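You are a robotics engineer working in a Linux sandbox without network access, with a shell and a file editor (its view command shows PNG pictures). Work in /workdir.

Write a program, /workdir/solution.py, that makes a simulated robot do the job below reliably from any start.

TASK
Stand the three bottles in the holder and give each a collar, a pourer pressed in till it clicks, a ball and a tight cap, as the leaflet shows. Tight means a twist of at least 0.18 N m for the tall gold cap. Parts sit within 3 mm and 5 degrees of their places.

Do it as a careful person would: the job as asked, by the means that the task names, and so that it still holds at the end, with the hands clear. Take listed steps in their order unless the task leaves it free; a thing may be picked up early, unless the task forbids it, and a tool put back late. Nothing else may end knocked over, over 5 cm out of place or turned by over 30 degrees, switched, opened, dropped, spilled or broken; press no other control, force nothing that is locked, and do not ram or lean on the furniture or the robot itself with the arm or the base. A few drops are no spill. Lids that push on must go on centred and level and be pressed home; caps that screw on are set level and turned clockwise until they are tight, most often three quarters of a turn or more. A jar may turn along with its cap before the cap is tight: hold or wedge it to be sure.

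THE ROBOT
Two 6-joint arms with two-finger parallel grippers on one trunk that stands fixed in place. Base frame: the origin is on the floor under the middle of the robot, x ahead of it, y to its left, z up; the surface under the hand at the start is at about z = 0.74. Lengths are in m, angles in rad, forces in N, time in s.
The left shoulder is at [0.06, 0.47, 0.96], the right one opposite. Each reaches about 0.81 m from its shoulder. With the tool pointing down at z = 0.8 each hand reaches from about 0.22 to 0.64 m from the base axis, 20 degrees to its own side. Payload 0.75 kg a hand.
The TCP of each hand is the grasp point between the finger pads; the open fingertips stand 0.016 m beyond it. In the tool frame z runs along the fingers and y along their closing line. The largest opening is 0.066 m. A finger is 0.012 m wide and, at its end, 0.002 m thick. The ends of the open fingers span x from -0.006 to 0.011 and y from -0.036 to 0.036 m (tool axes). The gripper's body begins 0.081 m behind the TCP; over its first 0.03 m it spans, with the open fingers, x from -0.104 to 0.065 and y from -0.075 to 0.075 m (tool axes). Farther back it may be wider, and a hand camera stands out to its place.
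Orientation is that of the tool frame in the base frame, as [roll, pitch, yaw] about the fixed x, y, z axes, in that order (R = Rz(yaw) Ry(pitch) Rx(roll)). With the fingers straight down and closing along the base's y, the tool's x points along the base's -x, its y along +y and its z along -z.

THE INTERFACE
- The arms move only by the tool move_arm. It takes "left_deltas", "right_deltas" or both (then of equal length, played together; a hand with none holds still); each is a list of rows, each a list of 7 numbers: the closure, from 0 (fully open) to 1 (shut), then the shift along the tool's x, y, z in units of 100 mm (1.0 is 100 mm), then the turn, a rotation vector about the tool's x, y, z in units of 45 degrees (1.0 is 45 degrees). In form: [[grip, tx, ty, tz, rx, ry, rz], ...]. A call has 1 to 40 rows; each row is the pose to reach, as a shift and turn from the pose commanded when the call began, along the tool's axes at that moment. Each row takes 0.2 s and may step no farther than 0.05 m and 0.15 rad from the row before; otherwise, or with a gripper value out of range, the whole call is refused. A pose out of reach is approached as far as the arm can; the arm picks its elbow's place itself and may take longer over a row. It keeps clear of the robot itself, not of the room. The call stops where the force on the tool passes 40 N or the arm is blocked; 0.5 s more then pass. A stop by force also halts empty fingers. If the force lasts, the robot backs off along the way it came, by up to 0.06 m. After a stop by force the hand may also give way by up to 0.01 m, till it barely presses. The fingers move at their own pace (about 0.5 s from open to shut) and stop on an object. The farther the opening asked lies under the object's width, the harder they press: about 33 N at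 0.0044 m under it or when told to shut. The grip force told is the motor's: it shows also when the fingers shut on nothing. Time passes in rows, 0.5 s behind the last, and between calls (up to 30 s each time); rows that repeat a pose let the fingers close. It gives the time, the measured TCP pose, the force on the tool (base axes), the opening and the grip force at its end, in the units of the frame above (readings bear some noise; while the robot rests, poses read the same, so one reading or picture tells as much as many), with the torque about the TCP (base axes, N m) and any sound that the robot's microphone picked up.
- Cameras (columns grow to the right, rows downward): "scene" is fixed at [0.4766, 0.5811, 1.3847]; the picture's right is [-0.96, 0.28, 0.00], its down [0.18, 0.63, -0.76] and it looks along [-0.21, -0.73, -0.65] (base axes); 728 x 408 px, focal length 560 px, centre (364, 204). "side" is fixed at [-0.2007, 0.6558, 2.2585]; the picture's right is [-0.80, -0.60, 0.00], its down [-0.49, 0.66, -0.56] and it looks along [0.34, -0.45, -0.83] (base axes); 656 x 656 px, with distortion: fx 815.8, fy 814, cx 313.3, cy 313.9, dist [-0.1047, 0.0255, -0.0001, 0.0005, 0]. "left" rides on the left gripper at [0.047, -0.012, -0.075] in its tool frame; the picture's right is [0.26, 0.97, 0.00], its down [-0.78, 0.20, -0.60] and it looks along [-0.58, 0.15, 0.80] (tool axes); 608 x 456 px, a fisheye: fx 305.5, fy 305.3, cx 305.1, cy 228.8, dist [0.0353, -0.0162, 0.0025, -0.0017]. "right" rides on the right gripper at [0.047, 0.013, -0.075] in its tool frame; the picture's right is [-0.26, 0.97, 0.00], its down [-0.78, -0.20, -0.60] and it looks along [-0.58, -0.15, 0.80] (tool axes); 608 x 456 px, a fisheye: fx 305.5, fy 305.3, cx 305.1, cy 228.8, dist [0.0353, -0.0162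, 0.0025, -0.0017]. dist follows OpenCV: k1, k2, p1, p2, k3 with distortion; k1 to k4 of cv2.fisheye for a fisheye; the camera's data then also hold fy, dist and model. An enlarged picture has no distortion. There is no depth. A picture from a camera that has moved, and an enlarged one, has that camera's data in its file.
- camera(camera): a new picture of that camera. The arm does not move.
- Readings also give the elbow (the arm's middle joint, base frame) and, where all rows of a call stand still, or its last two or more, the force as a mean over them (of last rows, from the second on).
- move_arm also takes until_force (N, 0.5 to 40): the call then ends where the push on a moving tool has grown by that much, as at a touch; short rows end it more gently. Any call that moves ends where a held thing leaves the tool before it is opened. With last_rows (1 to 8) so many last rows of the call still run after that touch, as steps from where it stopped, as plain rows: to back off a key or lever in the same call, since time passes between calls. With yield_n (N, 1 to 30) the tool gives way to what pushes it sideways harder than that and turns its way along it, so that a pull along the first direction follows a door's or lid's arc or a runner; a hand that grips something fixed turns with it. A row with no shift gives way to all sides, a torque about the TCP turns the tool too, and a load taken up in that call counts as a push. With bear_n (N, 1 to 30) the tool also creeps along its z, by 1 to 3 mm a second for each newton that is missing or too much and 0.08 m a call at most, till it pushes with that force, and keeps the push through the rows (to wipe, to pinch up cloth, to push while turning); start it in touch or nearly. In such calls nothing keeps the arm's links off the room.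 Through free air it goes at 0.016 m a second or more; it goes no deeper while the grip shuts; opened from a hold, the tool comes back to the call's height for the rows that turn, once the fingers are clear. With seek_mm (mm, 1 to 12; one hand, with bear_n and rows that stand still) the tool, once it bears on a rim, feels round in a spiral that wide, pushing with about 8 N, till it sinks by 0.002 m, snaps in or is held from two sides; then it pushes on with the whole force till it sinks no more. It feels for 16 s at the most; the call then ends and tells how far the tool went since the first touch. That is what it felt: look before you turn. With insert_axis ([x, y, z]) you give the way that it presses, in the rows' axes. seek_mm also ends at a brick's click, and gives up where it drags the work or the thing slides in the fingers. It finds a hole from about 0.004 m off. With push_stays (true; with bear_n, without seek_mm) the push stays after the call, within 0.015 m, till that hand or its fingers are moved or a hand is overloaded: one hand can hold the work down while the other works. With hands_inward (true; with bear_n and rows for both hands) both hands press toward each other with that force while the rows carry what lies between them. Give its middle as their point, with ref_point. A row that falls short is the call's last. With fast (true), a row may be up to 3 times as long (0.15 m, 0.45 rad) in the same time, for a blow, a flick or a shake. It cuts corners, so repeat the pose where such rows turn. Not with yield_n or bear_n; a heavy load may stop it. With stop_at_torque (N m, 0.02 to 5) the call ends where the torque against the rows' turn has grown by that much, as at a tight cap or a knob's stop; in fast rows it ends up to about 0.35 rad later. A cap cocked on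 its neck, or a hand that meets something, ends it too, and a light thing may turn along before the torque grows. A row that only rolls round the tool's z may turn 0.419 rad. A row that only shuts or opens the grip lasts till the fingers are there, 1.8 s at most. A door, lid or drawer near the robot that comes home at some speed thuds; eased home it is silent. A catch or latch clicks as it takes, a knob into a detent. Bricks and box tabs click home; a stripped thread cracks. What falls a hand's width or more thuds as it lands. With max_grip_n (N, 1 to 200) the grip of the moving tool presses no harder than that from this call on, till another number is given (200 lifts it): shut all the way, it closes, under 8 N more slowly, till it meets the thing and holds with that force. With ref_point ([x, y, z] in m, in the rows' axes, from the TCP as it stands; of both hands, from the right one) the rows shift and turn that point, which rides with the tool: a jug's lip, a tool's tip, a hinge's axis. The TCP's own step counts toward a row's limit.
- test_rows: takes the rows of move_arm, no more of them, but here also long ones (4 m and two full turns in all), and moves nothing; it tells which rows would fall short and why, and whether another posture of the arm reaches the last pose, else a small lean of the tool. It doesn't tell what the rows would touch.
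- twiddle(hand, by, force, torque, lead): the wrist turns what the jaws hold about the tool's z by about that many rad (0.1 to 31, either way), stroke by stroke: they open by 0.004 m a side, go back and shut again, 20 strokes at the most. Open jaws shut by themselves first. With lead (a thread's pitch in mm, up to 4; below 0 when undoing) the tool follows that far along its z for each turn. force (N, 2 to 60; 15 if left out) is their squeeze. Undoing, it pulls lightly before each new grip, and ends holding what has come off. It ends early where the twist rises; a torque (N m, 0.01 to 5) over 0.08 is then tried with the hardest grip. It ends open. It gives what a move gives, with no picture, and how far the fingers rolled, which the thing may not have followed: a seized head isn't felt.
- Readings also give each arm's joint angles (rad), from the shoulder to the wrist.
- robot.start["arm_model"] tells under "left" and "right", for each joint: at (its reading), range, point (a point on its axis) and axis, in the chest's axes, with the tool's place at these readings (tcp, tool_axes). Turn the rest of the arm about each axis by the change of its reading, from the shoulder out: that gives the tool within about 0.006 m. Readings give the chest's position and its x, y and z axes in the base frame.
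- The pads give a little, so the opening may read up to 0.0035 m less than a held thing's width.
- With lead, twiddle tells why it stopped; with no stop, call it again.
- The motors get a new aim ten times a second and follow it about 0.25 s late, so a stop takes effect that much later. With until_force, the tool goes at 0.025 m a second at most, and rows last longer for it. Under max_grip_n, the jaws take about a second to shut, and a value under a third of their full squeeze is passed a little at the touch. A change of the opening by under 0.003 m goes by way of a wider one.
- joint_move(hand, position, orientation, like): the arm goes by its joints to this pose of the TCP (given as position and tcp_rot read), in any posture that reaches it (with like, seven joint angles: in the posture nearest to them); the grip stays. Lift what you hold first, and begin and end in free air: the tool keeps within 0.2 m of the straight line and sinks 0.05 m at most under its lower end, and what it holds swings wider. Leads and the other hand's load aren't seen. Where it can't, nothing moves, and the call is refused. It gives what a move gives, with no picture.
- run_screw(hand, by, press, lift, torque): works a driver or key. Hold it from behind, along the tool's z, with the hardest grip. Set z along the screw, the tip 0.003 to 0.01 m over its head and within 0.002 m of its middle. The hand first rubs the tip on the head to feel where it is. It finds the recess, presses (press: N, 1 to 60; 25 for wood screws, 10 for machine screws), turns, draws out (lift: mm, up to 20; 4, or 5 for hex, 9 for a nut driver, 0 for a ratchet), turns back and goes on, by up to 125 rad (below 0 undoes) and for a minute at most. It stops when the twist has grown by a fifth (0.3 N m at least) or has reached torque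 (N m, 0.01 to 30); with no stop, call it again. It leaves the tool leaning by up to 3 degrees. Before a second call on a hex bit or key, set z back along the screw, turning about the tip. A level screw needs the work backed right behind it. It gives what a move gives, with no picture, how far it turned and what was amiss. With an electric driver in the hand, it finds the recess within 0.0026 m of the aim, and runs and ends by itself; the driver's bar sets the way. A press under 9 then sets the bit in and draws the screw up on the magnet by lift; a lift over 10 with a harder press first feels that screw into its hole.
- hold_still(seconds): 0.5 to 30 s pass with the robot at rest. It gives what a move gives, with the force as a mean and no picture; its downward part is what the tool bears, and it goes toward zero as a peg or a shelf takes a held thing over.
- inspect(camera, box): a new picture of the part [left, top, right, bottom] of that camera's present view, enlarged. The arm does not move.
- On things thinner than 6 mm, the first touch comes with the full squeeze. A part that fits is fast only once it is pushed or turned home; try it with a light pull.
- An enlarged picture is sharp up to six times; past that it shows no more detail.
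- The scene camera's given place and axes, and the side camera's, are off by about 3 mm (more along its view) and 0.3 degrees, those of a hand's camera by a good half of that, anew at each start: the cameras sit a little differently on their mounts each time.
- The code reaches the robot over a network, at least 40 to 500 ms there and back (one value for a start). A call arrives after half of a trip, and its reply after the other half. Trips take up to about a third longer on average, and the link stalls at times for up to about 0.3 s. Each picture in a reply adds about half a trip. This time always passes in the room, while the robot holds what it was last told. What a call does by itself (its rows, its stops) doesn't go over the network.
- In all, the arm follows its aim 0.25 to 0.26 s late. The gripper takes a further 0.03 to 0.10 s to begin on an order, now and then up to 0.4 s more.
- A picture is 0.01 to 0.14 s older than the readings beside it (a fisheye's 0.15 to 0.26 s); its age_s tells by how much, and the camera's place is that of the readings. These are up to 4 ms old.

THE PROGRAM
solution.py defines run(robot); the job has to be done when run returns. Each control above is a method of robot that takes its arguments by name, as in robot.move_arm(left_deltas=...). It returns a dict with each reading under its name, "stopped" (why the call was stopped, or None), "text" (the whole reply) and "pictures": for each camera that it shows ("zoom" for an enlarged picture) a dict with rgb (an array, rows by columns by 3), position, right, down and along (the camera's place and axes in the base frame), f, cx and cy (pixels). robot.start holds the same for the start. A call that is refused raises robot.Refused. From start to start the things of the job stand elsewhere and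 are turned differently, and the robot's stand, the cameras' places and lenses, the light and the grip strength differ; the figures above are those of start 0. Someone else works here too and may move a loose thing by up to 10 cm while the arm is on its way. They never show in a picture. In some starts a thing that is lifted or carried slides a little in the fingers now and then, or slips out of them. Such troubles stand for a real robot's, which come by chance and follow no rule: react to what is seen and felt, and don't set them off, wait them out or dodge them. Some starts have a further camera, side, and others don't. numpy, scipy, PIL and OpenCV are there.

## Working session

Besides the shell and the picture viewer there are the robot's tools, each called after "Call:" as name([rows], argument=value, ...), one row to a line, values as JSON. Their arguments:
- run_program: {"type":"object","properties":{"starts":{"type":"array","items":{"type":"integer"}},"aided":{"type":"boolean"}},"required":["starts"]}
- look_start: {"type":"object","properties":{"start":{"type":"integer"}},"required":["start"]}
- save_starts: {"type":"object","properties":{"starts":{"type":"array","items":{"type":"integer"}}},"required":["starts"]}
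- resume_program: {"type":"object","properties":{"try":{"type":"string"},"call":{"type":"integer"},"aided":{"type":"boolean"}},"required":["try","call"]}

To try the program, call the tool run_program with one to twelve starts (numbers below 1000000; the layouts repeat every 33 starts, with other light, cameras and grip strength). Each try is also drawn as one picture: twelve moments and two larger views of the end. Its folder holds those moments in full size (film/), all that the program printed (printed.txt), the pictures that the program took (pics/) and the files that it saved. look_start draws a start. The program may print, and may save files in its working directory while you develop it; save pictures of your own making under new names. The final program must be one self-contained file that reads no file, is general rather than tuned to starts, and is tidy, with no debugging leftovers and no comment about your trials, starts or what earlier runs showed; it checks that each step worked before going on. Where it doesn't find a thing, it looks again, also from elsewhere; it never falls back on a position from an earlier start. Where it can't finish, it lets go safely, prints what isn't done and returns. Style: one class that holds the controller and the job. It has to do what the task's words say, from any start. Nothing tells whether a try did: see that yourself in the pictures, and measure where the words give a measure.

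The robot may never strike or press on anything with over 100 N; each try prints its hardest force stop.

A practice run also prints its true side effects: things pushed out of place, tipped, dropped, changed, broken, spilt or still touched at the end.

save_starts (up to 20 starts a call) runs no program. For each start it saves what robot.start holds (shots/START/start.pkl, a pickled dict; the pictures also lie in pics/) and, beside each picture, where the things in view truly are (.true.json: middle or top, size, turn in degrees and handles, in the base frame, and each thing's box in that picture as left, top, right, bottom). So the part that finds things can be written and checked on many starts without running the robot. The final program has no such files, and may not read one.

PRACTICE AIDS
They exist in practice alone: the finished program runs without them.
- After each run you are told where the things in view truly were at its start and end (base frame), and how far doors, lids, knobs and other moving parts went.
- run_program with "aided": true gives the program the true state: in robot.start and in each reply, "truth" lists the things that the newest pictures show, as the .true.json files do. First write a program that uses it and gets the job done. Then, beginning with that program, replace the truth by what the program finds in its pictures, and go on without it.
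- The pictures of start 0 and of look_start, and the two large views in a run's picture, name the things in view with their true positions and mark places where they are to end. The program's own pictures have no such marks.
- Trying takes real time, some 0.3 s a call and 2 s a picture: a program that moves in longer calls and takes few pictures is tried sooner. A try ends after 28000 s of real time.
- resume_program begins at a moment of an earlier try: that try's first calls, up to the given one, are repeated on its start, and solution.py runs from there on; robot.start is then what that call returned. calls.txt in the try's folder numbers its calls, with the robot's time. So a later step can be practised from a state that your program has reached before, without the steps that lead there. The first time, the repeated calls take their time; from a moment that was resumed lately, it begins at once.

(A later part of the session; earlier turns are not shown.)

```bash
cd /workdir && cat src/d_move.py
```

```text
    def carve(self, view):
        """Maps how tall the things on the table can be at most: nothing stands between a camera and the mat."""
        clear = cv2.morphologyEx(view.colours['mat'].astype(np.uint8), cv2.MORPH_OPEN, np.ones((7, 7)))
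        for part in self.obstacles():
            cover(view, shell(part), clear, 1, 4)
        clear &= view.free
        for height in np.r_[0.0, 0.012:0.28:0.015]:
            self.relief[(lookup(clear, project(view, MAP + height * UP)) > 0) & (self.relief > height)] = height

    def chart(self, view, part):
        """Marks the low things that a close view shows round a part, such as the edge of the holder's plate."""
        near = apart(MAP, part.foot) < 0.04
        solid = cover(view, shell(part), view.free & ~view.colours['mat'], 0, 4)
        solid = cv2.dilate(cv2.erode(solid, np.ones((5, 5))), np.ones((13, 13)))
        self.relief[near] = np.maximum(self.relief[near], 0.008 * lookup(solid, project(view, MAP[near] + PLATE * UP)))

    def note(self, view):
        """Enters the things that a view shows and the list lacks, or has standing elsewhere."""
        taken = np.zeros_like(view.free)
        for part in self.obstacles(*self.known('ring')):
            cover(view, shell(part), taken, 1, 3)
        found = detect(view, RIMS)
        for seen in found:
            foot, kin = self.foot_of(sighting(view, seen, TABLE + PLATE * (seen.kind == 'ring'))), self.known(seen.kind)
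            listed = [one for one in self.things if one.kind == seen.kind and (one.state != 'lost' or seen.score < 0.45)]
            if lookup(taken, project(view, middle_of(seen))) or any(apart(one.foot, foot) < 0.015 for one in listed):
                continue
            moved = [one for one in kin if apart(one.foot, foot) < 0.13
                     and not any(apart(one.foot, other.foot) < 0.015 for other in found)]
            if seen.kind == 'ring' or sum(one.state != 'lost' for one in listed) < 3:
                self.things.append(thing(seen.kind, foot))
                self.trace('new', seen.kind, foot, seen.score)
            elif moved and seen.score > 0.45 and not self.spot(view, moved[0]):
                self.trace('moved', seen.kind, moved[0].foot, foot, seen.score)
                moved[0].foot = foot

    # Moving

    def joints(self, hand):
        tool = Rotation.from_euler('xyz', self.reply[hand + '_tcp_rot']).as_matrix()
        return inverse(hand, np.array(self.reply[hand + '_position']), tool)

    def pose(self, hand):
        return self.true_pose(hand, self.joints(hand))

    def place_of(self, hand, point):
        """Where a point given in the tool's frame is now."""
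        tcp, tool = self.pose(hand)
        return tcp + tool @ point

    def joints_for(self, hand, tcp, tool):
        """The joint readings at which the tool truly has these poses."""
        errors = self.arms[hand].errors
        true = inverse(hand, tcp - errors[15:], tool)
        return true - misreading(errors, true - errors[:6])

    def jump(self, hand, tcp, tool):
        """Goes through free air by the joints, which also makes the commanded pose known again."""
        arm, joints = self.arms[hand], np.clip(self.joints_for(hand, tcp, tool), JOINT_LOW, JOINT_HIGH)
        arm.command = joints + leads(joints).mean(0)
        tcp, tool, _ = forward(hand, arm.command)
        self.reply = self.robot.joint_move(hand=hand, position=tcp.tolist(), like=np.insert(arm.command, 2, 0).tolist(),
                                           orientation=Rotation.from_matrix(tool).as_euler('xyz').tolist())

    def send(self, hand, commands, **options):
        """Plays joint commands as rows of move_arm."""
        arm, steps, last = self.arms[hand], [], self.arms[hand].command
        for command in np.clip(commands, JOINT_LOW, JOINT_HIGH):
            tcps, tools, _ = forward(hand, np.array([last, command]))
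            count = int(max(length(tcps[1] - tcps[0]) / 0.046, length(rotvec(tools[0].T @ tools[1])) / 0.143)) + 1
            steps += list(np.linspace(last, command, count + 1)[1:])
            last = command
        for first in range(0, len(steps), 40):
            tcps, tools, _ = forward(hand, np.array([arm.command] + steps[first:first + 40]))
            rows = np.c_[np.full(len(tcps), 1 - arm.width / OPENING), (tcps - tcps[0]) @ tools[0] * 10,
                         rotvec(tools[0].T @ tools) * 4 / np.pi]
            self.reply = self.robot.move_arm(**{hand + '_deltas': rows[1:].tolist()}, **options)
            arm.command = steps[first:first + 40][-1]
            self.heard += str(self.reply.get('heard', ''))
            if self.reply['stopped'] or 'out of reach' in self.reply['text']:
                arm.command = self.joints(hand) if 'now the measured one' in self.reply['text'] else None
                raise Setback('the %s arm was stopped: %s' % (hand, self.reply['stopped'] or 'out of reach'))

    def band(self, hand, joints, push):
        """The leads at which each joint begins to fall and to rise, while the hand presses down with a force."""
        arm = self.arms[hand]
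        weight = BOTTLE_WEIGHT if arm.load and arm.load.kind == 'bottle' else 0
        return leads(joints) + arm.drag + (push - weight) * give(hand, joints)

    def follow(self, hand, poses, hold=1, push=None):
        """Moves through true poses, leading each joint by what its friction takes; push is given where it touches."""
        arm, joints, commands = self.arms[hand], self.joints(hand), []
        start = joints
        lead = np.clip(arm.command - joints, *(self.band(hand, joints, push or 0) + [[-0.006], [0.006]]))
        for tcp, tool in poses:
            goal = self.joints_for(hand, self.within_reach(hand, tcp, tool), tool)
            rising, moving = (goal > joints).astype(int), abs(goal - joints) > 0.0015
            lead = np.where(moving, self.band(hand, goal, push or 0)[rising, range(6)], lead)
            commands.append(goal + lead)
            joints = np.where(moving, goal, joints)
        self.send(hand, commands + commands[-1:] * hold)
        self.trace('follow', hand, goal, rising, moving)
        if push is None:
            gain = 0.5 if abs(goal - start).max() < 0.04 else 0.15
            arm.drag[rising, range(6)] += gain * moving * np.clip(goal - self.joints(hand), -0.01, 0.01)
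            arm.drag = arm.drag.clip(-0.012, 0.012)

    def set_grip(self, hand, width, force=200):
        self.arms[hand].width = width
        self.send(hand, [self.arms[hand].command] * 2, max_grip_n=force)

    def settle(self, hand, point, target, tool, tolerance, leeway=0.002):
        """Brings a point of the tool's frame to a target; the wrist alone takes out the last millimetres sideways."""
        for patience in np.linspace(1, 1.8, 7):
            miss = target - self.place_of(hand, point)
            level = abs(miss[2]) < leeway * patience
            self.trace('settle', hand, miss)
            if level and length(miss[:2]) < tolerance * patience:
                return
            now = self.pose(hand)[1]
            lever = now @ (point + WRIST * UP)
            leaned = swing(unit(lever), unit(lever + miss * [1, 1, 0])) @ now
            if level and length(rotvec(leaned @ tool.T)) < 0.025:
                self.follow(hand, [(self.place_of(hand, -WRIST * UP) + WRIST * leaned[:, 2], leaned)], 0)
                continue
            self.follow(hand, [(target - share * miss - tool @ point, tool) for share in (0.3, 0)], 0)
            left = target[2] - self.place_of(hand, point)[2]
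            if left < min(0.9 * miss[2], -leeway) and self.reply[hand + '_contact_force'][2] > 12:
                raise Setback('something is under the %s hand' % hand)
        if length(target - self.place_of(hand, point)) > 0.005:
            raise Setback('something is in the way of the %s hand' % hand)

    def lower(self, hand, point, level):
        """Lowers a point of the tool's frame gently until it is at a level or rests; returns the height left."""
        tcp, tool = self.pose(hand)
        top = now = self.place_of(hand, point)[2]
        stalls = 0
        while now > level + 0.002 and stalls < 2:
            drop = min(0.009 if top - now < 0.012 else 0.014, now - level + 0.001)
            self.follow(hand, [(tcp - (top - now + drop * share) * UP, tool) for share in (0.35, 0.7, 1)], 0, push=0)
            before, now = now, self.place_of(hand, point)[2]
            self.trace('lower', hand, self.pose(hand)[0] - tcp, now - level)
            stalls = stalls + 1 if before - now < 0.3 * drop else 0
        return now - level

    def press(self, hand, force):
        """Bears straight down with a force; with none, the arm relaxes where it is."""
        joints = self.joints(hand)
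        falling, rising = self.band(hand, joints, force)
        lead = (falling + rising + np.tanh(give(hand, joints) * STIFFNESS * force) * (rising - falling)) / 2
        self.send(hand, np.linspace(self.arms[hand].command, joints + lead, 4 if force else 2)[1:])

    def rise(self, hand, height, hold=0):
        tcp, tool = self.pose(hand)
        self.follow(hand, [(tcp + share * height * UP, tool) for share in (0.15, 0.4, 0.7, 1)], hold, push=0)

    # Planning

    def within_reach(self, hand, tcp, tool):
        """Draws TCP positions towards the shoulder as far as the length of the arm requires."""
        wrist = tcp - WRIST * tool[..., 2] - SHOULDER[hand] - self.arms[hand].errors[15:]
        longest = (UPPER_ARM + FOREARM) * np.cos((JOINT_LOW[2] - CRANK + self.arms[hand].errors[2] + 0.02) / 2)
        room = np.sqrt(np.maximum(longest ** 2 - wrist[..., 2] ** 2, 0.01)) / length(wrist[..., :2])
        return tcp + np.minimum(room - 1, 0)[..., None] * wrist * [1, 1, 0]

    def hazards(self, hand, tcps, tools, width, obstacles, load=None):
        """For each pose: the joints' distance from their limits, the gap to known things, the dip into unknown ones."""
        joints = self.joints_for(hand, tcps, tools)
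        slack = np.minimum(joints - JOINT_LOW, JOINT_HIGH - joints).min(1)
        local = np.concatenate([gripper_points(width)] + ([shell(load)] if load else []))
        forearm = np.linspace(tcps - WRIST * tools[..., 2], forward(hand, joints)[2], 9, axis=1) - 0.045 * UP
        points = np.concatenate([tcps[:, None] + local @ tools.swapaxes(1, 2), forearm], 1)
        x, y, z = np.moveaxis(points, -1, 0).astype(np.float32)
        gaps = np.minimum(z - TABLE + 0.02 * (length(points - tcps[:, None]) < 0.05),
                          np.maximum(x - STAND_FRONT, z - STAND_TOP)).min(1)
        for part in obstacles:
            top = float(shell(part)[:, 2].max())
            for share in (0.5,) if abs(part.axis[2]) > 0.9 else (0.1, 0.5, 0.9):
                centre = (part.foot + share * HEIGHT[part.kind] * part.axis).astype(np.float32)
                beside = np.sqrt((x - centre[0]) ** 2 + (y - centre[1]) ** 2) - RADIUS[part.kind]
                if part.kind == 'ring':
                    beside = np.maximum(beside, -0.006 - beside)
                gaps = np.minimum(gaps, np.maximum(beside, z - top).min(1))
        heights = lookup(self.relief, (points[..., :2] - MAP[0, 0, :2]) / MAP_CELL + 0.5)
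        return slack, gaps, (((heights > 0) & (z < TABLE + heights)) * np.where(z < TABLE + 0.008, 8, 1)).sum(1)

    def path(self, hand, tcp, tool, height, detour):
        """Poses up to a height, across by way of a point beside the straight line, and down to the goal."""
        start, facing = self.pose(hand)
        change = self.joints_for(hand, tcp, tool) - self.joints(hand)
        rough, first = SIDE[hand] * (change[0] - change[5]), azimuth_of(facing)
        turn = rough + wrapped(azimuth_of(tool) - first - rough)
        lean = rotvec(facing.T @ spin(2, -turn) @ tool)
        corners = np.array([[*start, 0], [*start[:2], height, 0], [*((start + tcp)[:2] / 2 + detour), height, 0.5],
                            [*tcp[:2], height, 1], [*tcp, 1]])
        samples = []
        for a, b in zip(corners, corners[1:]):
            rows = max(length((b - a)[:2]) / 0.044, abs(b[2] - a[2]) / 0.03, (b - a)[3] * length([turn, *lean]) / 0.14)
            samples += list(np.linspace(a, b, 2 * int(rows + 0.9) + 1)[1:])
        samples = np.array(samples or [corners[-1]] * 2)
        tools = spin(2, turn * samples[:, 3]) @ facing @ rotation(np.outer(samples[:, 3], lean))
        return self.within_reach(hand, samples[:, :3], tools), tools

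    def route(self, hand, tcp, tool):
        """The shortest of many paths to a pose that keeps clear of everything."""
        arm, start = self.arms[hand], self.pose(hand)[0]
        width = max(arm.width, self.reply[hand + '_gripper_width'])
        floor = max(start[2], tcp[2] + 0.012)
        ways = [(2 * lift + length((tcp - start)[:2] / 2 + detour) + length((tcp - start)[:2] / 2 - detour)
                 + 0.1 * length(detour), floor + lift, detour)
                for lift in (0, 0.03, 0.06, 0.1, 0.14, 0.19) if lift == 0 or floor + lift < TABLE + 0.37
                for detour in np.array(list(product((-0.2, -0.12, -0.06, 0, 0.06, 0.12, 0.2), repeat=2)))]
        best, lowest = None, np.inf
        for cost, height, detour in sorted(ways, key=lambda way: way[0]):
            if cost >= lowest:
                break
            tcps, tools = self.path(hand, tcp, tool, height, detour)
            slack, gaps, dips = self.hazards(hand, tcps, tools, width, self.obstacles(), arm.load)
            wanted = np.minimum(gaps[0] + 0.2 * length((tcps - tcps[0])[:, :2]),
                                gaps[-1] + 0.2 * length((tcps - tcps[-1])[:, :2])).clip(None, 0.022)
            cost += (150 * (wanted - 0.002 - gaps).clip(0).max() + 50 * (-slack).clip(0).max()
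                     + 0.05 * np.clip(dips.max() - max(dips[0], dips[-1]), 0, 8))
            if cost < lowest:
                best, lowest = list(zip(tcps, tools))[1::2], cost
                self.trace('route', cost, height, detour, gaps, slack, dips)
        return best

    def travel(self, hand, tcp, tool, hold=2):
        """Goes to a pose, with the other arm out of the way."""
        if self.hand not in (None, hand):
            self.park()
        self.hand = hand
        self.follow(hand, self.route(hand, tcp, tool), hold)

    def park(self):
        self.travel(self.hand, PARKING[self.hand], attitude(0, 0), 0)
        self.hand = None

    def grasp_costs(self, hand, kind, place, levels, obstacles):
        """How awkward it is to hold a part at some heights over a place, for each lean (rows) and azimuth (columns)."""
        tools = attitude(AZIMUTHS, LEANS[:, None]).reshape(-1, 3, 3)
        costs = np.repeat(3 * abs(LEANS) + 4 * LEANS ** 2, len(AZIMUTHS))
        for level in levels:
            tcps = place.foot + (GRIP_HEIGHT[kind] + level) * UP - tools @ PINCH
            slack, gaps, dips = self.hazards(hand, tcps, tools, GRIP_WIDTH[kind] + 0.012, obstacles)
            costs += (np.where((slack < 0.02) | (gaps < -0.004), np.inf, 0) + (1 - slack / 0.25).clip(0) ** 2
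                      + 6 * (1 - gaps / 0.016).clip(0) ** 2 + 0.6 * np.sqrt(dips))
        for tool in place.tried:
            costs += 2 * np.exp(-8 * length(rotvec(tools @ tool.T)) ** 2)
        costs += 0.3 * abs(self.joints_for(hand, tcps, tools)[:, 5] - self.joints(hand)[5])
        return costs.reshape(len(LEANS), -1)

    def pick_costs(self, hand, part, more=()):
        levels = (0, HEIGHT[part.kind] - GRIP_HEIGHT[part.kind] + 0.022)
        return self.grasp_costs(hand, part.kind, part, levels, [*self.obstacles(part), *more])

    def place_costs(self, hand, kind, goal):
        levels = (RELEASE[kind], ENTRY[kind] + 0.008) if goal.kind == 'ring' else (0, 0.02)
        return self.grasp_costs(hand, kind, goal, levels, self.obstacles(goal, *goal.stack))

    def vantage(self, hand, tcp, tool, target):
        """A place near a pose from which the camera sees the top of a target past the fingers and their load."""
        view, load = self.lens(hand), self.arms[hand].load
        cover(view, shell(load), view.free, 0, 6)
        steps = (-0.08, -0.06, -0.04, -0.02, 0, 0.02, 0.04, 0.06, 0.08)
        shifts = np.array(list(product(steps, steps, (0.008, 0.03)))) @ spin(2, azimuth_of(tool)).T
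        tools = np.tile(tool, (len(shifts), 1, 1))
        tcps = self.within_reach(hand, tcp + shifts, tools)
        rim = shell(target)
        rim = rim[rim[:, 2] > rim[:, 2].max() - 0.015]
        seen = lookup(view.free, project(view, (rim - tcps[:, None]) @ tool)).mean(1)
        slack, gaps, dips = self.hazards(hand, tcps, tools, GRIP_WIDTH[load.kind], self.obstacles(), load)
        return tcps[np.argmin(length(tcps - tcp) - 0.25 * seen + (slack < 0) + 30 * (0.015 - gaps).clip(0) + 0.01 * dips)]
```

```bash
cd /workdir && cat src/e_work.py src/z_run.py
```

```text
    def full_holder(self):
        return [thing('bottle', ring.foot) for ring in self.known('ring')]

    def free_spot(self, part, costs, ring):
        """A clear spot on the mat that suits the grips with these costs, and from which the part can reach a ring."""
        room = cv2.distanceTransform((self.relief == 0).astype(np.uint8), cv2.DIST_L2, 3) * MAP_CELL
        for other in self.obstacles(part):
            room = np.minimum(room, apart(MAP, other.foot) - RADIUS[other.kind])
        onward = np.array([self.place_costs(hand, part.kind, ring).min(1) for hand in SIDE])
        options = []
        for foot, spare in zip(MAP[::14, ::14].reshape(-1, 3), room[::14, ::14].ravel() - RADIUS[part.kind]):
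            if spare > 0.012 and 0.24 < foot[0] < 0.56 and abs(foot[1] + 0.1) < 0.36:
                spot = thing(part.kind, foot)
                there = np.array([self.pick_costs(hand, spot, self.full_holder()).min(1) for hand in SIDE])
                total = costs + there[..., None] + (there + onward).min() + 40 * max(0.05 - spare, 0)
                options.append((total, thing('spot', foot)))
        return min(options, key=lambda option: option[0].min(), default=(costs + np.inf, None))

    def next_move(self, kind):
        """Chooses a part and its goal; returns them with the costs of each hand, lean and azimuth."""
        rings = [ring for ring in self.known('ring') if len(ring.stack) == ORDER.index(kind)]
        for part in self.known(*ORDER[1:]) if kind == 'bottle' else ():
            ring = min(rings, key=lambda ring: apart(ring.foot, part.foot))
            if apart(ring.foot, part.foot) < 0.12:
                now, later = (np.array([self.pick_costs(hand, part, more) for hand in SIDE])
                              for more in ((), self.full_holder()))
                if later.min() > now.min() + 5:
                    return (part, *self.free_spot(part, now, ring))
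        parts = self.known(kind)
        picks = np.array([[self.pick_costs(hand, part) + 0.5 * (hand != self.hand) for hand in SIDE] for part in parts])
        places = np.array([[self.place_costs(hand, kind, ring) for hand in SIDE] for ring in rings])
        costs = picks[:, None] + places.min(-1, keepdims=True)
        direct, relayed = costs.min((2, 3, 4)), picks.min((1, 2, 3))[:, None] + 9
        least = np.minimum(direct, relayed).clip(None, 99)
        pairs = min((list(zip(some, others)) for some in permutations(range(len(parts)))
                     for others in permutations(range(len(rings)))), key=lambda pairs: sum(least[p] for p in pairs))
        i, j = min(pairs, key=lambda pair: least[pair])
        self.trace('plan', kind, least.round(1).tolist(), i, j)
        if direct[i, j] <= relayed[i, 0]:
            return parts[i], costs[i, j], rings[j]
        return (parts[i], *self.free_spot(parts[i], picks[i], rings[j]))

    def stroke_range(self, ring):
        """The hand and lean that can turn a ring's cap farthest in one stroke, with the first and last azimuth."""
        options, steps = [], np.linspace(2.9, -2.9, 59)
        for hand, lean in product(SIDE, LEANS[:5]):
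            azimuths = heading(ring.foot - SHOULDER[hand]) + steps
            tools = attitude(azimuths, lean)
            tcps = ring.foot + (RELEASE['cap'] + GRIP_HEIGHT['cap']) * UP - tools @ PINCH
            slack, gaps, dips = self.hazards(hand, tcps, tools, 0.05, self.obstacles(ring, *ring.stack))
            blocked = steps[(slack < 0.03) | (gaps < 0.004) | (dips > 3)]
            reach = min([2.9, *(blocked[blocked >= 0] - 0.1)]), max([-2.9, *(blocked[blocked <= 0] + 0.1)])
            options.append((reach[0] - reach[1] - 3 * lean, hand, lean, *(azimuths[29] + np.array(reach))))
        self.trace('strokes', max(options))
        return max(options)[1:]

    # Finding

    def survey(self):
        views = []
        for hand, poses in LOOKOUTS.items():
            for *tcp, azimuth, lean in poses:
                self.travel(hand, np.array(tcp), attitude(azimuth, lean))
                views.append(self.look(hand))
        groups = sorted(self.interpret(views), key=lambda group: -sum(sight.score for sight in group.sights))
        for group in groups:
            self.trace('group', group.kind, group.foot, len(group.sights), group.sights[0].score)
            crowded = any(apart(part.foot, group.foot) < 0.8 * (RADIUS[part.kind] + RADIUS[group.kind])
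                          for part in self.known(*ORDER))
            if group.kind == 'ring' or len(self.known(group.kind)) < 3 and not crowded:
                self.things.append(thing(group.kind, group.foot))
        self.relief[:] = 0.28
        for view in views:
            self.carve(self.located(view))

    def holder_found(self):
        """Whether three of the rings stand in a row; any others are then struck off."""
        for first, middle, last in permutations(self.known('ring'), 3):
            if (apart(first.foot + last.foot, 2 * middle.foot) < 0.016
                    and abs(apart(first.foot, last.foot) - 2 * RING_PITCH) < 0.012):
                self.things = [one for one in self.things if one.kind != 'ring'] + [first, middle, last]
                return True
        return False

    def overlook(self, point, turn):
        """Looks down on a point of the table with the nearer hand, turned aside by an angle."""
        hand = min(SIDE, key=lambda hand: apart(point, SHOULDER[hand]) - 0.1 * (hand == self.hand))
        tools = attitude(heading(point - SHOULDER[hand]) + turn, np.linspace(-0.35, 0.35, 5))
        tcp = np.clip(point + 0.05 * tools[2, :, 0], [0.28, -0.7, TABLE + 0.24], [0.52, 0.5, TABLE + 0.24])
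        tcps = self.within_reach(hand, tcp, tools)
        choice = np.argmax(self.hazards(hand, tcps, tools, OPENING, [])[0].clip(None, 0.01))
        self.arms[hand].width = OPENING
        self.travel(hand, tcps[choice], tools[choice])
        view = self.look(hand)
        self.note(view)
        self.carve(view)

    def search(self, found, near, count=36):
        """Looks over the table, outward from a point and from changing sides, until found tells so."""
        points = [np.array([x, y, TABLE]) for x in (0.28, 0.45, 0.62) for y in np.linspace(-0.62, 0.4, 7)]
        points = [near] * 3 + sorted(points, key=lambda point: apart(point, near))
        for number, point in enumerate((2 * points)[:count]):
            if not found():
                self.overlook(point, (0, 1.5, -1.5)[(number + number // len(points)) % 3])
        return found()

    # Working

    def hover(self, hand, part, tool, clearance):
        """Opens the fingers just above a part and finds it anew from there."""
        expected, rise = part.foot, HEIGHT[part.kind] - GRIP_HEIGHT[part.kind] + 0.022
        self.arms[hand].width = GRIP_WIDTH[part.kind] + clearance
        part.tried.append(tool)
        self.travel(hand, middle_of(part) + rise * UP - tool @ PINCH, tool)
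        view = self.look(hand)
        seen = self.spot(view, part)
        if not seen and part.state == 'loose':
            part.state, self.last_seen = 'lost', part.foot
        self.note(view)
        if not seen:
            raise Setback('a %s is not where it was' % part.kind)
        raised = part.kind == 'ball' and seen.on_mat < 0.4
        part.foot = self.foot_of(sighting(view, seen, TABLE + PLATE if raised else part.foot[2]), 0.001)
        self.chart(view, part)
        if apart(part.foot, expected) > 0.01:
            raise Setback('a %s has moved' % part.kind)

    def close_in(self, hand, part, tool):
        """Brings the open fingers down round a part, measures it between them and centres them on it."""
        rise = self.place_of(hand, PINCH)[2] - middle_of(part)[2]
        self.follow(hand, [(middle_of(part) + height * UP - tool @ PINCH, tool)
                           for height in (rise - 0.008, rise / 2, 0.007, 0.004)])
        view = self.look(hand)
        seen = self.spot(view, part, 0.004)
        if not seen or apart(seen.foot, part.foot) > 0.006:
            raise Setback('a %s is not between the fingers' % part.kind)
        part.foot = self.foot_of(sighting(view, seen, part.foot[2]), 0.002)
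        self.settle(hand, PINCH, middle_of(part), tool, 0.0012, 0.0012 if HEIGHT[part.kind] < 0.03 else 0.002)

    def holds(self, hand, kind):
        return abs(self.reply[hand + '_gripper_width'] - GRIP_WIDTH[kind] + 0.001) < 0.0045

    def let_go(self, hand, kind):
        self.press(hand, 0)
        self.set_grip(hand, GRIP_WIDTH[kind] + 0.014)
        self.arms[hand].load = None

    def pick(self, part, costs, goal):
        """Takes up a part, with the cheapest grip, for a goal."""
        if np.isinf(costs.min()):
            part.state, self.last_seen = 'lost', part.foot
            raise Setback('no grip is found for a %s' % part.kind)
        side, lean, azimuth = np.unravel_index(costs.argmin(), costs.shape)
        hand, tool = list(SIDE)[side], attitude(AZIMUTHS[azimuth], LEANS[lean])
        self.trace('PICK', hand, part.kind, part.foot, 'lean', round(LEANS[lean], 2), 'az', azimuth * 10, 'cost', costs.min().round(1), goal.kind, goal.foot)
        self.hover(hand, part, tool, 0.012)
        dips = self.hazards(hand, (middle_of(part) - tool @ PINCH)[None], tool[None], self.arms[hand].width, [])[2]
        if dips[0] >= 8 and len(part.tried) == 1:
            raise Setback('a %s needs another grip' % part.kind)
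        self.close_in(hand, part, tool)
        self.set_grip(hand, 0, GRIP_FORCE[part.kind])
        if not self.holds(hand, part.kind):
            raise Setback('the fingers missed a %s' % part.kind)
        axis = part.axis @ tool
        self.arms[hand].load = Record(kind=part.kind, foot=PINCH - GRIP_HEIGHT[part.kind] * axis, axis=axis,
                                      part=part, goal=goal, tries=0)
        part.state, part.tried = 'held', []
        self.rise(hand, 0.03)

    def deliver(self, hand):
        """Brings the part in a hand over its goal, lines it up by sight and sets it down."""
        load = self.arms[hand].load
        kind, part, goal = load.kind, load.part, load.goal
        row = np.argmin(abs(LEANS - np.arctan2(-load.axis[0], -load.axis[2])))
        load.tries += 1
        if load.tries % 4 == 0:
            only = np.full((2, len(LEANS), 1), np.inf)
            only[list(SIDE).index(hand), row] = 0
            goal = load.goal = self.free_spot(part, only, self.known('ring')[1])[1] or goal
        tool = attitude(AZIMUTHS[self.place_costs(hand, kind, goal)[row].argmin()], LEANS[row])
        tool = swing(tool @ load.axis, UP) @ tool
        goal.tried.append(tool)
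        self.trace('DELIVER', hand, kind, goal.kind, goal.foot, 'az', round(np.degrees(azimuth_of(tool))))
        entry, release, base = (ENTRY[kind], RELEASE[kind], goal.foot) if goal.kind == 'ring' else (0.002, 0, goal.foot)
        above = base + (entry + 0.012) * UP - tool @ load.foot
        if goal.kind == 'ring':
            target = [goal, *goal.stack][(0, 1, 1, 3, 3)[ORDER.index(kind)]]
            self.travel(hand, self.vantage(hand, above, tool, target), tool)
            view = self.look(hand)
            seen = self.spot(view, target)
            if not seen:
                raise Setback('the %s that the %s is for is not seen' % (target.kind, kind))
            base = base + self.foot_of(sighting(view, seen, target.foot[2]), 0.001) - target.foot
        else:
            self.travel(hand, above + 0.02 * UP, tool)
            self.look(hand)
        tool, start = swing(tool @ load.axis, UP) @ tool, base + (entry + 0.005) * UP
        self.travel(hand, start + 0.001 * UP - tool @ load.foot, tool, 0)
        self.settle(hand, load.foot, start, tool, 0.0006 if goal.stack else 0.001)
        self.trace('true', base)
        left = self.lower(hand, load.foot, base[2] + release)
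        if kind == 'pourer' and goal.stack and left < 0.009:
            left = 0 if self.click(hand) else np.inf
        if left > 0.005:
            raise Setback('a %s did not go in' % kind)
        self.let_go(hand, kind)
        part.foot, part.axis, part.state, goal.tried = goal.foot + release * UP, UP, 'loose', []
        if goal.kind == 'ring':
            part.state = 'fitted'
            goal.stack.append(part)
        self.rise(hand, HEIGHT[kind] - GRIP_HEIGHT[kind] + (0.04 if kind == 'collar' else 0.025), 1)
        self.trace('true', base)
        if kind == 'ball' and goal.stack:
            self.check_ball(hand, goal)

    def click(self, hand):
        """Presses on a pourer, harder each time, until it is heard to snap in."""
        self.set_grip(hand, 0)
        for force in (6, 12, 18, 24):
            self.press(hand, force)
            if 'snap' in self.heard or 'click' in self.heard:
                return True
        return False

    def check_ball(self, hand, ring):
        ball = ring.stack[-1]
        ball.foot = ring.foot + SEAT['ball'] * UP
        seen = self.spot(self.look(hand), ball, 0.004)
        if not seen or seen.colour < COLOUR_SHARE['ball'] or apart(seen.foot, ball.foot) > 0.007:
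            ring.stack.pop().state, self.last_seen = 'lost', ring.foot
            raise Setback('a ball is not in its pourer')

    def turn_cap(self, hand, cap, lean, azimuths, tilts, push):
        """Carries the fingers round a cap while its bottle is tilted to the side; with a push they follow the thread."""
        count = int(max(abs(azimuths[1] - azimuths[0]) / 0.13, abs(tilts[1] - tilts[0]) / 0.025)) + 2
        azimuths, tilts = np.linspace(*azimuths, count), np.linspace(*tilts, count)
        tips = rotation(np.outer(tilts, unit((cap.foot - SHOULDER[hand]) * [1, 1, 0])))
        base, tools = np.r_[cap.foot[:2], TABLE + PLATE], tips @ attitude(azimuths, lean)
        points = base + tips @ (middle_of(cap) - base) + np.outer(0.5 * RADIUS['bottle'] * tilts, UP)
        self.follow(hand, list(zip(points - tools @ PINCH, tools))[1:], 0, push)
        twist = -np.array(self.reply[hand + '_wrist_torque']) @ forward(hand, self.joints(hand))[1][:, 2]
        self.trace('turn', hand, cap, azimuths[-1], tilts[-1], twist, push)
        return twist

    def regrip(self, hand, cap, lean, azimuths):
        """Takes a new hold of a cap, farther back, and bears on it."""
        if not self.arms[hand].width:
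            self.let_go(hand, 'cap')
        self.turn_cap(hand, cap, lean, azimuths, (0, 0), None)
        self.settle(hand, PINCH, middle_of(cap), attitude(azimuths[1], lean), 0.002)
        self.set_grip(hand, 0)
        if not self.holds(hand, 'cap'):
            raise Setback('the fingers missed a cap')
        self.press(hand, 5)

    def wedge(self, hand, cap, lean, azimuth):
        """Tilts a bottle until it jams in its ring, turns the cap on and rights the bottle; returns the twist felt."""
        tilt, twists = 0, [0]
        try:
            while len(twists) < 20 and max(twists) < 1.4 * FIRM_TWIST and max(twists[:-6], default=0) < FIRM_TWIST:
                further = np.clip(tilt + 0.012 * (max(twists) < FIRM_TWIST), 0.14, 0.2)
                twists.append(self.turn_cap(hand, cap, lean, (azimuth, azimuth - 0.07), (tilt, further), 5))
                azimuth, tilt = azimuth - 0.07, further
        finally:
            if self.arms[hand].command is not None:
                self.turn_cap(hand, cap, lean, (azimuth, azimuth), (tilt, 0), 3)
        return max(twists)

    def tighten(self, ring):
        """Runs a cap down its thread, then wedges the bottle in its ring and turns on until the twist is firm."""
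        cap = ring.stack[-1]
        hand, lean, first, last = self.stroke_range(ring)
        middle = azimuth = (first + last) / 2
        self.hover(hand, cap, attitude(middle, lean), 0.018)
        self.close_in(hand, cap, attitude(middle, lean))
        seat = ring.foot[2] + SEAT['cap']
        left = THREAD_LENGTH if len(cap.tried) == 1 else np.clip((cap.foot[2] - seat) / THREAD_LEAD + 3, 0, THREAD_LENGTH)
        while left > 0:
            stroke = min(left, first - last)
            self.regrip(hand, cap, lean, (azimuth, last + stroke))
            cap.foot = np.r_[cap.foot[:2], max(cap.foot[2] - stroke * THREAD_LEAD, seat)]
            self.turn_cap(hand, cap, lean, (last + stroke, last), (0, 0), 7)
            azimuth, left = last, left - stroke
        start = min(first, middle + 0.6)
        self.regrip(hand, cap, lean, (azimuth, start))
        twist = self.wedge(hand, cap, lean, start)
        self.let_go(hand, 'cap')
        self.rise(hand, 0.042, 2)
        seen = self.spot(self.look(hand), cap)
        self.trace('true', ring.foot)
        if twist < FIRM_TWIST or not seen or apart(seen.foot, ring.foot) > 0.008 or seen.foot[2] > seat + 0.0045:
            raise Setback('a cap is not tight and straight yet')
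        cap.state = 'tight'

    def undone(self):
        """What the job still lacks."""
        rings = self.known('ring')
        if not self.holder_found():
            return ['the holder is not found']
        return (['bottle place %d has no %s' % (number, kind) for number, ring in enumerate(rings, 1)
                 for kind in ORDER[len(ring.stack):]]
                + ['a cap is not tight' for part in self.things if part.kind == 'cap' and part.state == 'fitted'])

    def advance(self):
        """Takes the job's next step; tells whether there was one that could be taken."""
        if not self.sightings:
            self.survey()
            if not self.search(self.holder_found, np.array([0.4, 0, TABLE])):
                return False
            self.last_seen = self.known('ring')[1].foot
            self.search(lambda: len(self.known(*ORDER)) == 3 * len(ORDER), self.last_seen, 3)
        rings, self.heard = self.known('ring'), ''
        slack = [ring for ring in rings if len(ring.stack) == len(ORDER) and ring.stack[-1].state != 'tight']
        if self.arms[self.hand].load:
            self.deliver(self.hand)
        elif slack:
            self.tighten(slack[0])
        else:
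            kind = ORDER[min(len(ring.stack) for ring in rings)]
            if not self.search(lambda: self.known(kind), self.last_seen):
                return False
            self.pick(*self.next_move(kind))
        return True

    def recover(self):
        """After a setback: makes the commands known again, gives up a part that is gone and lifts the hand clear."""
        hand, arm = self.hand, self.arms[self.hand]
        tcp, tool = self.pose(hand)
        if arm.command is None:
            self.jump(hand, tcp + 0.002 * UP, tool)
        if arm.load and self.reply[hand + '_gripper_width'] < 0.005:
            arm.load.part.state, arm.load, self.last_seen = 'lost', None, tcp
        if not arm.load and not arm.width:
            self.press(hand, 0)
            self.set_grip(hand, min(self.reply[hand + '_gripper_width'] + 0.014, OPENING))
        arm.drag[:] = 0
        self.rise(hand, min(0.04, TABLE + 0.28 - tcp[2]))

    def withdraw(self):
        """Sets down what is still in the hand and parks the arm."""
        load = self.arms[self.hand].load
        if load:
            load.tries = 3
            self.deliver(self.hand)
        self.park()

    def run(self):
        for hand in SIDE:
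            self.jump(hand, PARKING[hand], attitude(0, 0))
        setbacks, shaken, working = 0, False, True
        while (working or self.hand) and setbacks < 34:
            try:
                if shaken:
                    self.recover()
                shaken = False
                working = working and setbacks < 30 and self.advance() and bool(self.undone())
                if not working:
                    self.withdraw()
            except (Setback, self.robot.Refused) as setback:
                print('Trying again: %s.' % setback)
                self.trace('SETBACK', setback)
                setbacks, shaken = setbacks + 1, True
        print('Not done: %s.' % '; '.join(self.undone()) if self.undone() else 'All three bottles are finished.')


def run(robot):
    Job(robot).run()
```

```bash
cd /workdir && cat dev/tail.py dev/mk.sh dev/ed.py dev/tools.py tmp/tr.sh tmp/sh.sh
```

```text
# ---- development only ----
import pickle as _pk, time as _tm
np.set_printoptions(precision=3,suppress=True,linewidth=200)
class Logged:
    def __init__(s,robot):
        s._r=robot; s.start=robot.start; s.Refused=robot.Refused; s._f=open('log.pkl','wb'); s.n=0; s.truth=robot.start.get('truth'); s._t=open('trace.txt','w'); s.t=0; s.t0=_tm.time()
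        s._dump('start',{},robot.start)
    def _dump(s,name,kw,r):
        r=dict(r); r['pictures']={c:{a:(b if a!='rgb' else cv2.imencode('.png',b,[cv2.IMWRITE_PNG_COMPRESSION,1])[1]) for a,b in p.items()} for c,p in r.get('pictures',{}).items()}
        _pk.dump((s.n,name,kw,r),s._f); s._f.flush()
    def say(s,*a): print(s.n,'%.0f/%.0f'%(s.t,_tm.time()-s.t0),*a,file=s._t,flush=True)
    def __getattr__(s,name):
        def call(**kw):
            r=getattr(s._r,name)(**kw); s.n+=1; s._dump(name,kw,r); s.t=r.get('time',s.t)
            if name=='camera': s.truth=r.get('truth')
            extra=[l for l in r['text'].split('\n') if l.strip() and not l.startswith(('left_','right_','time','chest','left joints','right joints','stops so far'))]
            if extra and name not in('camera','inspect','test_rows'): s.say('TEXT',name,' | '.join(extra)[:400])
            return r
        return call
NAMES={'small red bottle':'bottle','neck collar':'collar','pourer':'pourer','valve ball':'ball','tall gold cap':'cap'}
def mm(v): return np.round(np.asarray(v)*1e3,1)
class Dev(Job):
    shots=True; probe=True
    def advance(s):
        s.save('state%d'%s.robot.n); return Job.advance(s)
    def say(s,*a): s.robot.say(*a)
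    def trace(s,what,*a):
        if what in('held','spot'):
            v,f=a[:2]
            if what=='held': s.say('held',f.kind,'mid',mm(middle_of(f)),'axis',f.axis,'score %.2f share %.2f'%(f.score,f.share))
            else: s.say('spot',f.kind,a[2].foot,'d',mm(f.foot-a[2].foot),'score %.2f share %.2f col %.2f'%(f.score,f.share,f.colour))
            if s.shots:
                if not hasattr(v,'im'): v.im=v.image.astype(np.uint8)
                for u,w in zip(f.pixels,f.weights):
                    if 0<=u[0]<608 and 0<=u[1]<456: v.im[int(u[1]),int(u[0])]=(0,255,255) if w>0.3 else (255,0,255)
                cv2.imwrite('v%03d.jpg'%s.robot.n,v.im[...,::-1],[cv2.IMWRITE_JPEG_QUALITY,92])
        elif what=='follow':
            h,goal,rising,moving=a; s.say('  follow',h[0],'miss',np.round((goal-s.joints(h))*1e3),''.join('-+'[r] if m else '.' for r,m in zip(rising,moving)),'F',s.reply[h+'_contact_force'],'w',s.reply[h+'_gripper_width'])
        elif what=='settle': s.say(' settle',mm(a[1]))
        elif what=='lower': s.say(' lower',mm(a[1]),'left',mm(a[2]))
        elif what=='route': s.last_route='cost %.2f h %.3f via %s gap %.0f slack %.2f dips %d'%(a[0],a[1],a[2],a[3].min()*1e3,a[4].min(),a[5].max())
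        elif what=='true':
            if s.robot.start.get('truth') and s.probe: s.true(a[0])
        elif what=='turn':
            h,cap,az,tilt,tw,push=a; x=''
            if s.robot.start.get('truth') and push and s.probe:
                s.robot.camera(camera=h); T={t['name'][-3:]:t for t in s.robot.truth if t['name'][-3:] in('cap','tle') and apart(np.array(t['centre']),cap.foot)<.04}
                if len(T)==2: x='bottle %s tilt %s cap %s rel %s'%(T['tle']['yaw'],T['tle']['tilt'],T['cap']['centre'],(T['tle']['yaw']-T['cap']['yaw'])%360)
            s.say('turn az %.2f tilt %.3f twist %.2f lag %.3f push %s Fz %s'%(az,tilt,tw,s.arms[h].command[5]-s.joints(h)[5],push,s.reply[h+'_contact_force'][2]),mm(s.place_of(h,PINCH)-middle_of(cap)),s.reply[h+'_gripper_width'],x)
        else: s.say(what,*a)
    def route(s,*a):
        t=_tm.time(); r=Job.route(s,*a); s.say(' route',a[0],a[1],s.last_route,len(r),'rows %.1fs'%(_tm.time()-t)); return r
    def true(s,xy,cam='scene'):
        if cam: s.robot.camera(camera=cam)
        s.say('TRUE',[(NAMES.get(t['name']),t.get('centre'),t['yaw'],t['tilt'],t['foot_top_z']) for t in s.robot.truth or [] if length(np.array(t.get('centre',t.get('top'))[:2])-xy[:2])<.04])
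    def save(s,name):
        _pk.dump({k:v for k,v in vars(s).items() if k not in('robot','reply','sightings')}|{'sightings':[1]*len(s.sightings),'relief':s.relief.astype(np.float16)},open('%s.pkl'%name,'wb'))
    @classmethod
    def resume(cls,robot,name,first=None):
        s=cls.__new__(cls); vars(s).update(_pk.load(open('/workdir/runs/%s.pkl'%name,'rb'))); s.robot=Logged(robot); P=_pk.load(open('/workdir/runs/%s/log.pkl'%(first or name.split('/')[0]),'rb'))[3]['pictures']
        s.robot.start=dict(robot.start,truth=robot.start.get('truth') or ('truth' in robot.start),pictures={c:dict(p,rgb=cv2.imdecode(p['rgb'],1)) for c,p in P.items()}); s.relief=s.relief.astype(float); s.reply=s.robot.hold_still(seconds=.5); return s
def run(robot):
    Dev(Logged(robot)).run()
cd /workdir; cat src/*.py dev/tail.py "$@" > solution.py; python -c "import ast;ast.parse(open('solution.py').read())"
def sub(f,*pairs):
    f='/workdir/'+f; s=open(f).read()
    for a,b in zip(pairs[::2],pairs[1::2]):
        assert s.count(a)==1,(s.count(a),a)
        s=s.replace(a,b)
    open(f,'w').write(s)
def fun(f,name,new):
    """replace a def (top level or method) by new text"""
    import re
    f='/workdir/'+f; s=open(f).read(); m=re.search(r'^( *)def %s\('%name,s,re.M); ind=len(m.group(1))
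    e=re.search(r'\n+(?= {0,%d}\S)'%ind,s[m.end():]); end=m.end()+e.start() if e else len(s.rstrip('\n'))
    if not new.strip(): s=s[:m.start()].rstrip('\n')+s[end:]
    else: s=s[:m.start()]+new.strip('\n')+s[end:]
    open(f,'w').write(s)
import sys,glob,pickle,types,time,os
sys.path[:0]=['/workdir/dev','/workdir/tmp']
import numpy as np, cv2
from PIL import Image
from base0 import load,pic_of
from mont import mont
from truth import things
np.set_printoptions(precision=3,suppress=True,linewidth=200)
SRC=''.join(open(f).read() for f in sorted(glob.glob('/workdir/src/*.py')))
open('/workdir/tmp/sol_src.py','w').write(SRC)
import sol_src as S
from sol_src import *
NAMES={'small red bottle':'bottle','neck collar':'collar','pourer':'pourer','valve ball':'ball','tall gold cap':'cap'}
class Fake:
    class Refused(Exception): pass
    def __init__(s,L):
        s.start=dict(L[0][3]); s.start['pictures']={c:pic_of(s.start,c) for c in s.start['pictures']}
def dots(im,parts,label=True):
    for f in parts:
        for u,w in zip(f.pixels,f.weights):
            if 0<=u[0]<im.shape[1] and 0<=u[1]<im.shape[0]: im[int(u[1]),int(u[0])]=(0,255,255) if w>0.3 else (255,0,255)
        if label: cv2.putText(im,'%s %.2f'%(f.kind[:2],f.score),tuple(int(a) for a in f.pixels.min(0)),0,.35,(255,255,0))
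    return im
def save(ims,cols,name='m1'): Image.fromarray(mont(ims,cols)).save('/workdir/tmp/%s.png'%name)
def survey_views(job,L):
    V=[]
    for k,(n,name,kw,r) in enumerate(L):
        if name=='camera':
            v=job.view_of(kw['camera'],pic_of(r)); q=np.delete(L[k-2][3][v.hand+'_joint angles'],2); V.append(v)
            if q[4]<0: v.joints=q
    return V
grep -E "PICK|DELIVER|SETBACK|TEXT| new | moved " runs/$1/trace.txt | sed -e 's/np.float64//g' -e 's/the readings are from after the stop//' -e 's/the commanded pose is now the measured one//' | cut -c1-${2:-150}
awk -v a=$2 -v b=$3 '$1>=a && $1<=b' runs/$1/trace.txt | grep -vE "stops so far: [0-9]+, the hardest at [0-9]+ N$" | sed -e 's/np.float64//g' -e 's/the readings are from after the stop//' -e 's/the commanded pose is now the measured one//' -e 's/  */ /g' | cut -c1-${4:-170}
```

```bash
cd /workdir && sh tmp/tr.sh 023_start6 | head -20; ls runs/023_start6 | head -40; head -60 runs/023_start6/trace.txt | grep -v follow | cut -c1-170
```

```text
22 66/105 new ball [ 0.391 -0.333  0.74 ] 0.41841052376337706
22 66/114 PICK right ball [ 0.432 -0.145  0.74 ] lean 0.0 az 120 cost 11.0 spot [ 0.302 -0.094  0.74 ]
27 80/132 SETBACK something is under the right hand
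28 81/137 PICK right ball [ 0.432 -0.149  0.746] lean 0.0 az 100 cost 9.0 spot [ 0.302 -0.094  0.74 ]
33 91/149 SETBACK something is under the right hand
34 93/154 PICK right ball [ 0.432 -0.149  0.746] lean 0.0 az 50 cost 10.4 spot [ 0.428 -0.43   0.74 ]
39 103/167 TEXT move_arm stopped in row 2 (right hand): the force on the tool passed its limit at 40 N (); 
39 103/167 SETBACK the right arm was stopped: stopped in row 2 (right hand): the force on the tool passed its limit at 40 N (); 
40 105/171 PICK right ball [ 0.433 -0.15   0.745] lean 0.0 az 270 cost 9.8 spot [ 0.428 -0.43   0.74 ]
45 117/186 SETBACK something is under the right hand
46 119/190 PICK right ball [ 0.432 -0.149  0.747] lean 0.0 az 330 cost 9.8 spot [ 0.428 -0.43   0.74 ]
51 129/203 SETBACK something is under the right hand
52 131/208 PICK right ball [ 0.431 -0.15   0.747] lean 0.0 az 20 cost 10.1 spot [ 0.47  -0.388  0.74 ]
57 141/223 SETBACK something is under the right hand
58 143/227 PICK right ball [ 0.432 -0.149  0.746] lean 0.0 az 290 cost 10.9 spot [ 0.47  -0.388  0.74 ]
69 161/248 SETBACK something is in the way of the right hand
70 163/252 PICK right ball [ 0.431 -0.149  0.746] lean 0.0 az 170 cost 11.1 spot [ 0.47  -0.388  0.74 ]
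75 177/270 SETBACK something is under the right hand
76 179/274 PICK right ball [ 0.432 -0.149  0.747] lean 0.0 az 200 cost 10.5 spot [ 0.428 -0.43   0.74 ]
81 188/286 SETBACK something is under the right hand
calls.txt
film
film.png
log.pkl
pics
printed.txt
solution.py
state100.pkl
state112.pkl
state118.pkl
state124.pkl
state130.pkl
state135.pkl
state141.pkl
state147.pkl
state153.pkl
state159.pkl
state165.pkl
state177.pkl
state183.pkl
state190.pkl
state199.pkl
state2.pkl
state205.pkl
state211.pkl
state217.pkl
state28.pkl
state34.pkl
state40.pkl
state46.pkl
state52.pkl
state58.pkl
state70.pkl
state76.pkl
state82.pkl
state88.pkl
state94.pkl
trace.txt
v024.jpg
v026.jpg
2 4/5  route right [ 0.36 -0.48  1.03] cost 0.11 h 1.070 via [0. 0.] gap 171 slack 0.20 dips 0 6 rows 0.0s
4 7/9  route right [ 0.36 -0.15  1.03] cost 0.33 h 1.042 via [0. 0.] gap 171 slack 0.19 dips 0 10 rows 0.0s
6 10/15  route right [ 0.52 -0.2   1.02] cost 0.17 h 1.042 via [0. 0.] gap 181 slack 0.23 dips 0 17 rows 0.0s
8 15/22  route right [ 0.5  -0.45  1.02] cost 0.27 h 1.032 via [ 0.   -0.12] gap 241 slack 0.01 dips 0 28 rows 0.0s
10 23/32  route right [ 0.27 -0.55  1.07] cost 0.25 h 1.082 via [0. 0.] gap 209 slack 0.34 dips 0 16 rows 0.0s
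11 27/36  route left [0.36 0.33 1.03] cost 0.24 h 1.069 via [0. 0.] gap 171 slack 0.20 dips 0 8 rows 0.0s
13 30/40  route left [0.36 0.08 1.03] cost 0.25 h 1.042 via [0. 0.] gap 171 slack 0.02 dips 0 8 rows 0.0s
15 33/45  route left [0.4  0.08 1.  ] cost 0.04 h 1.030 via [0. 0.] gap 171 slack 0.07 dips 0 11 rows 0.0s
17 37/51  route left [0.48 0.25 1.02] cost 0.20 h 1.032 via [0.   0.06] gap 175 slack 0.07 dips 0 22 rows 0.0s
19 44/81 group ring [ 0.411 -0.105  0.746] 5 0.695025623971217
19 44/81 group cap [ 0.372 -0.486  0.74 ] 4 0.8537992689992228
19 44/81 group cap [ 0.255 -0.499  0.74 ] 4 0.8602777825112181
19 44/81 group collar [ 0.318 -0.241  0.74 ] 4 0.7911543270747842
19 44/81 group ring [ 0.411 -0.197  0.746] 4 0.7386740843409236
19 44/81 group cap [ 0.293 -0.393  0.74 ] 3 0.8270214594954584
19 44/81 group collar [ 0.503 -0.49   0.74 ] 3 0.8208307305270165
19 44/81 group bottle [0.307 0.028 0.74 ] 4 0.5437250656354139
19 44/81 group collar [ 0.25  -0.151  0.74 ] 3 0.7386423181411036
19 44/81 group ball [ 0.432 -0.145  0.74 ] 4 0.6146364667983812
19 44/81 group pourer [ 0.407 -0.557  0.74 ] 3 0.5142413516987647
19 44/81 group pourer [ 0.575 -0.39   0.74 ] 3 0.529473203646434
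19 44/81 group pourer [ 0.481 -0.182  0.74 ] 3 0.6274991703835845
19 44/81 group ring [ 0.411 -0.29   0.746] 2 0.7965160170295241
19 44/81 group bottle [0.257 0.121 0.74 ] 3 0.5218207197748566
19 44/81 group bottle [0.603 0.179 0.74 ] 1 0.46151216500349057
19 44/81 group ball [0.504 0.078 0.74 ] 1 0.22859825541666515
19 44/83  route left [0.27 0.55 1.07] cost 0.37 h 1.082 via [0. 0.] gap 137 slack 0.10 dips 0 17 rows 0.0s
20 62/98  route right [ 0.371 -0.228  0.98 ] cost 0.34 h 1.074 via [0. 0.] gap 153 slack 0.08 dips 0 12 rows 0.0s
22 66/105 new ball [ 0.391 -0.333  0.74 ] 0.41841052376337706
22 66/114 PICK right ball [ 0.432 -0.145  0.74 ] lean 0.0 az 120 cost 11.0 spot [ 0.302 -0.094  0.74 ]
22 66/114  route right [ 0.43  -0.142  0.787] cost 0.11 h 0.981 via [0. 0.] gap 1 slack 0.40 dips 0 19 rows 0.0s
24 75/126 spot ball [ 0.432 -0.145  0.74 ] d [-0.6 -1.8  0.8] score 0.80 share 1.00 col 1.00
26 78/131 spot ball [ 0.431 -0.149  0.745] d [ 0.3 -0.8  1.9] score 0.70 share 1.00 col 0.97
26 78/131  settle [  0.5  -2.1 -11.5]
27 80/132 SETBACK something is under the right hand
28 81/137 PICK right ball [ 0.432 -0.149  0.746] lean 0.0 az 100 cost 9.0 spot [ 0.302 -0.094  0.74 ]
28 81/137  route right [ 0.431 -0.145  0.793] cost 0.00 h 0.817 via [0. 0.] gap 7 slack 0.49 dips 0 5 rows 0.0s
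30 87/143 spot ball [ 0.432 -0.149  0.746] d [-0.3  0.3  0.3] score 0.67 share 1.00 col 0.97
32 90/148 spot ball [ 0.431 -0.149  0.746] d [ 0.2 -0.  -0.2] score 0.68 share 1.00 col 0.95
32 90/148  settle [ -1.7   0.  -11.8]
33 91/149 SETBACK something is under the right hand
```

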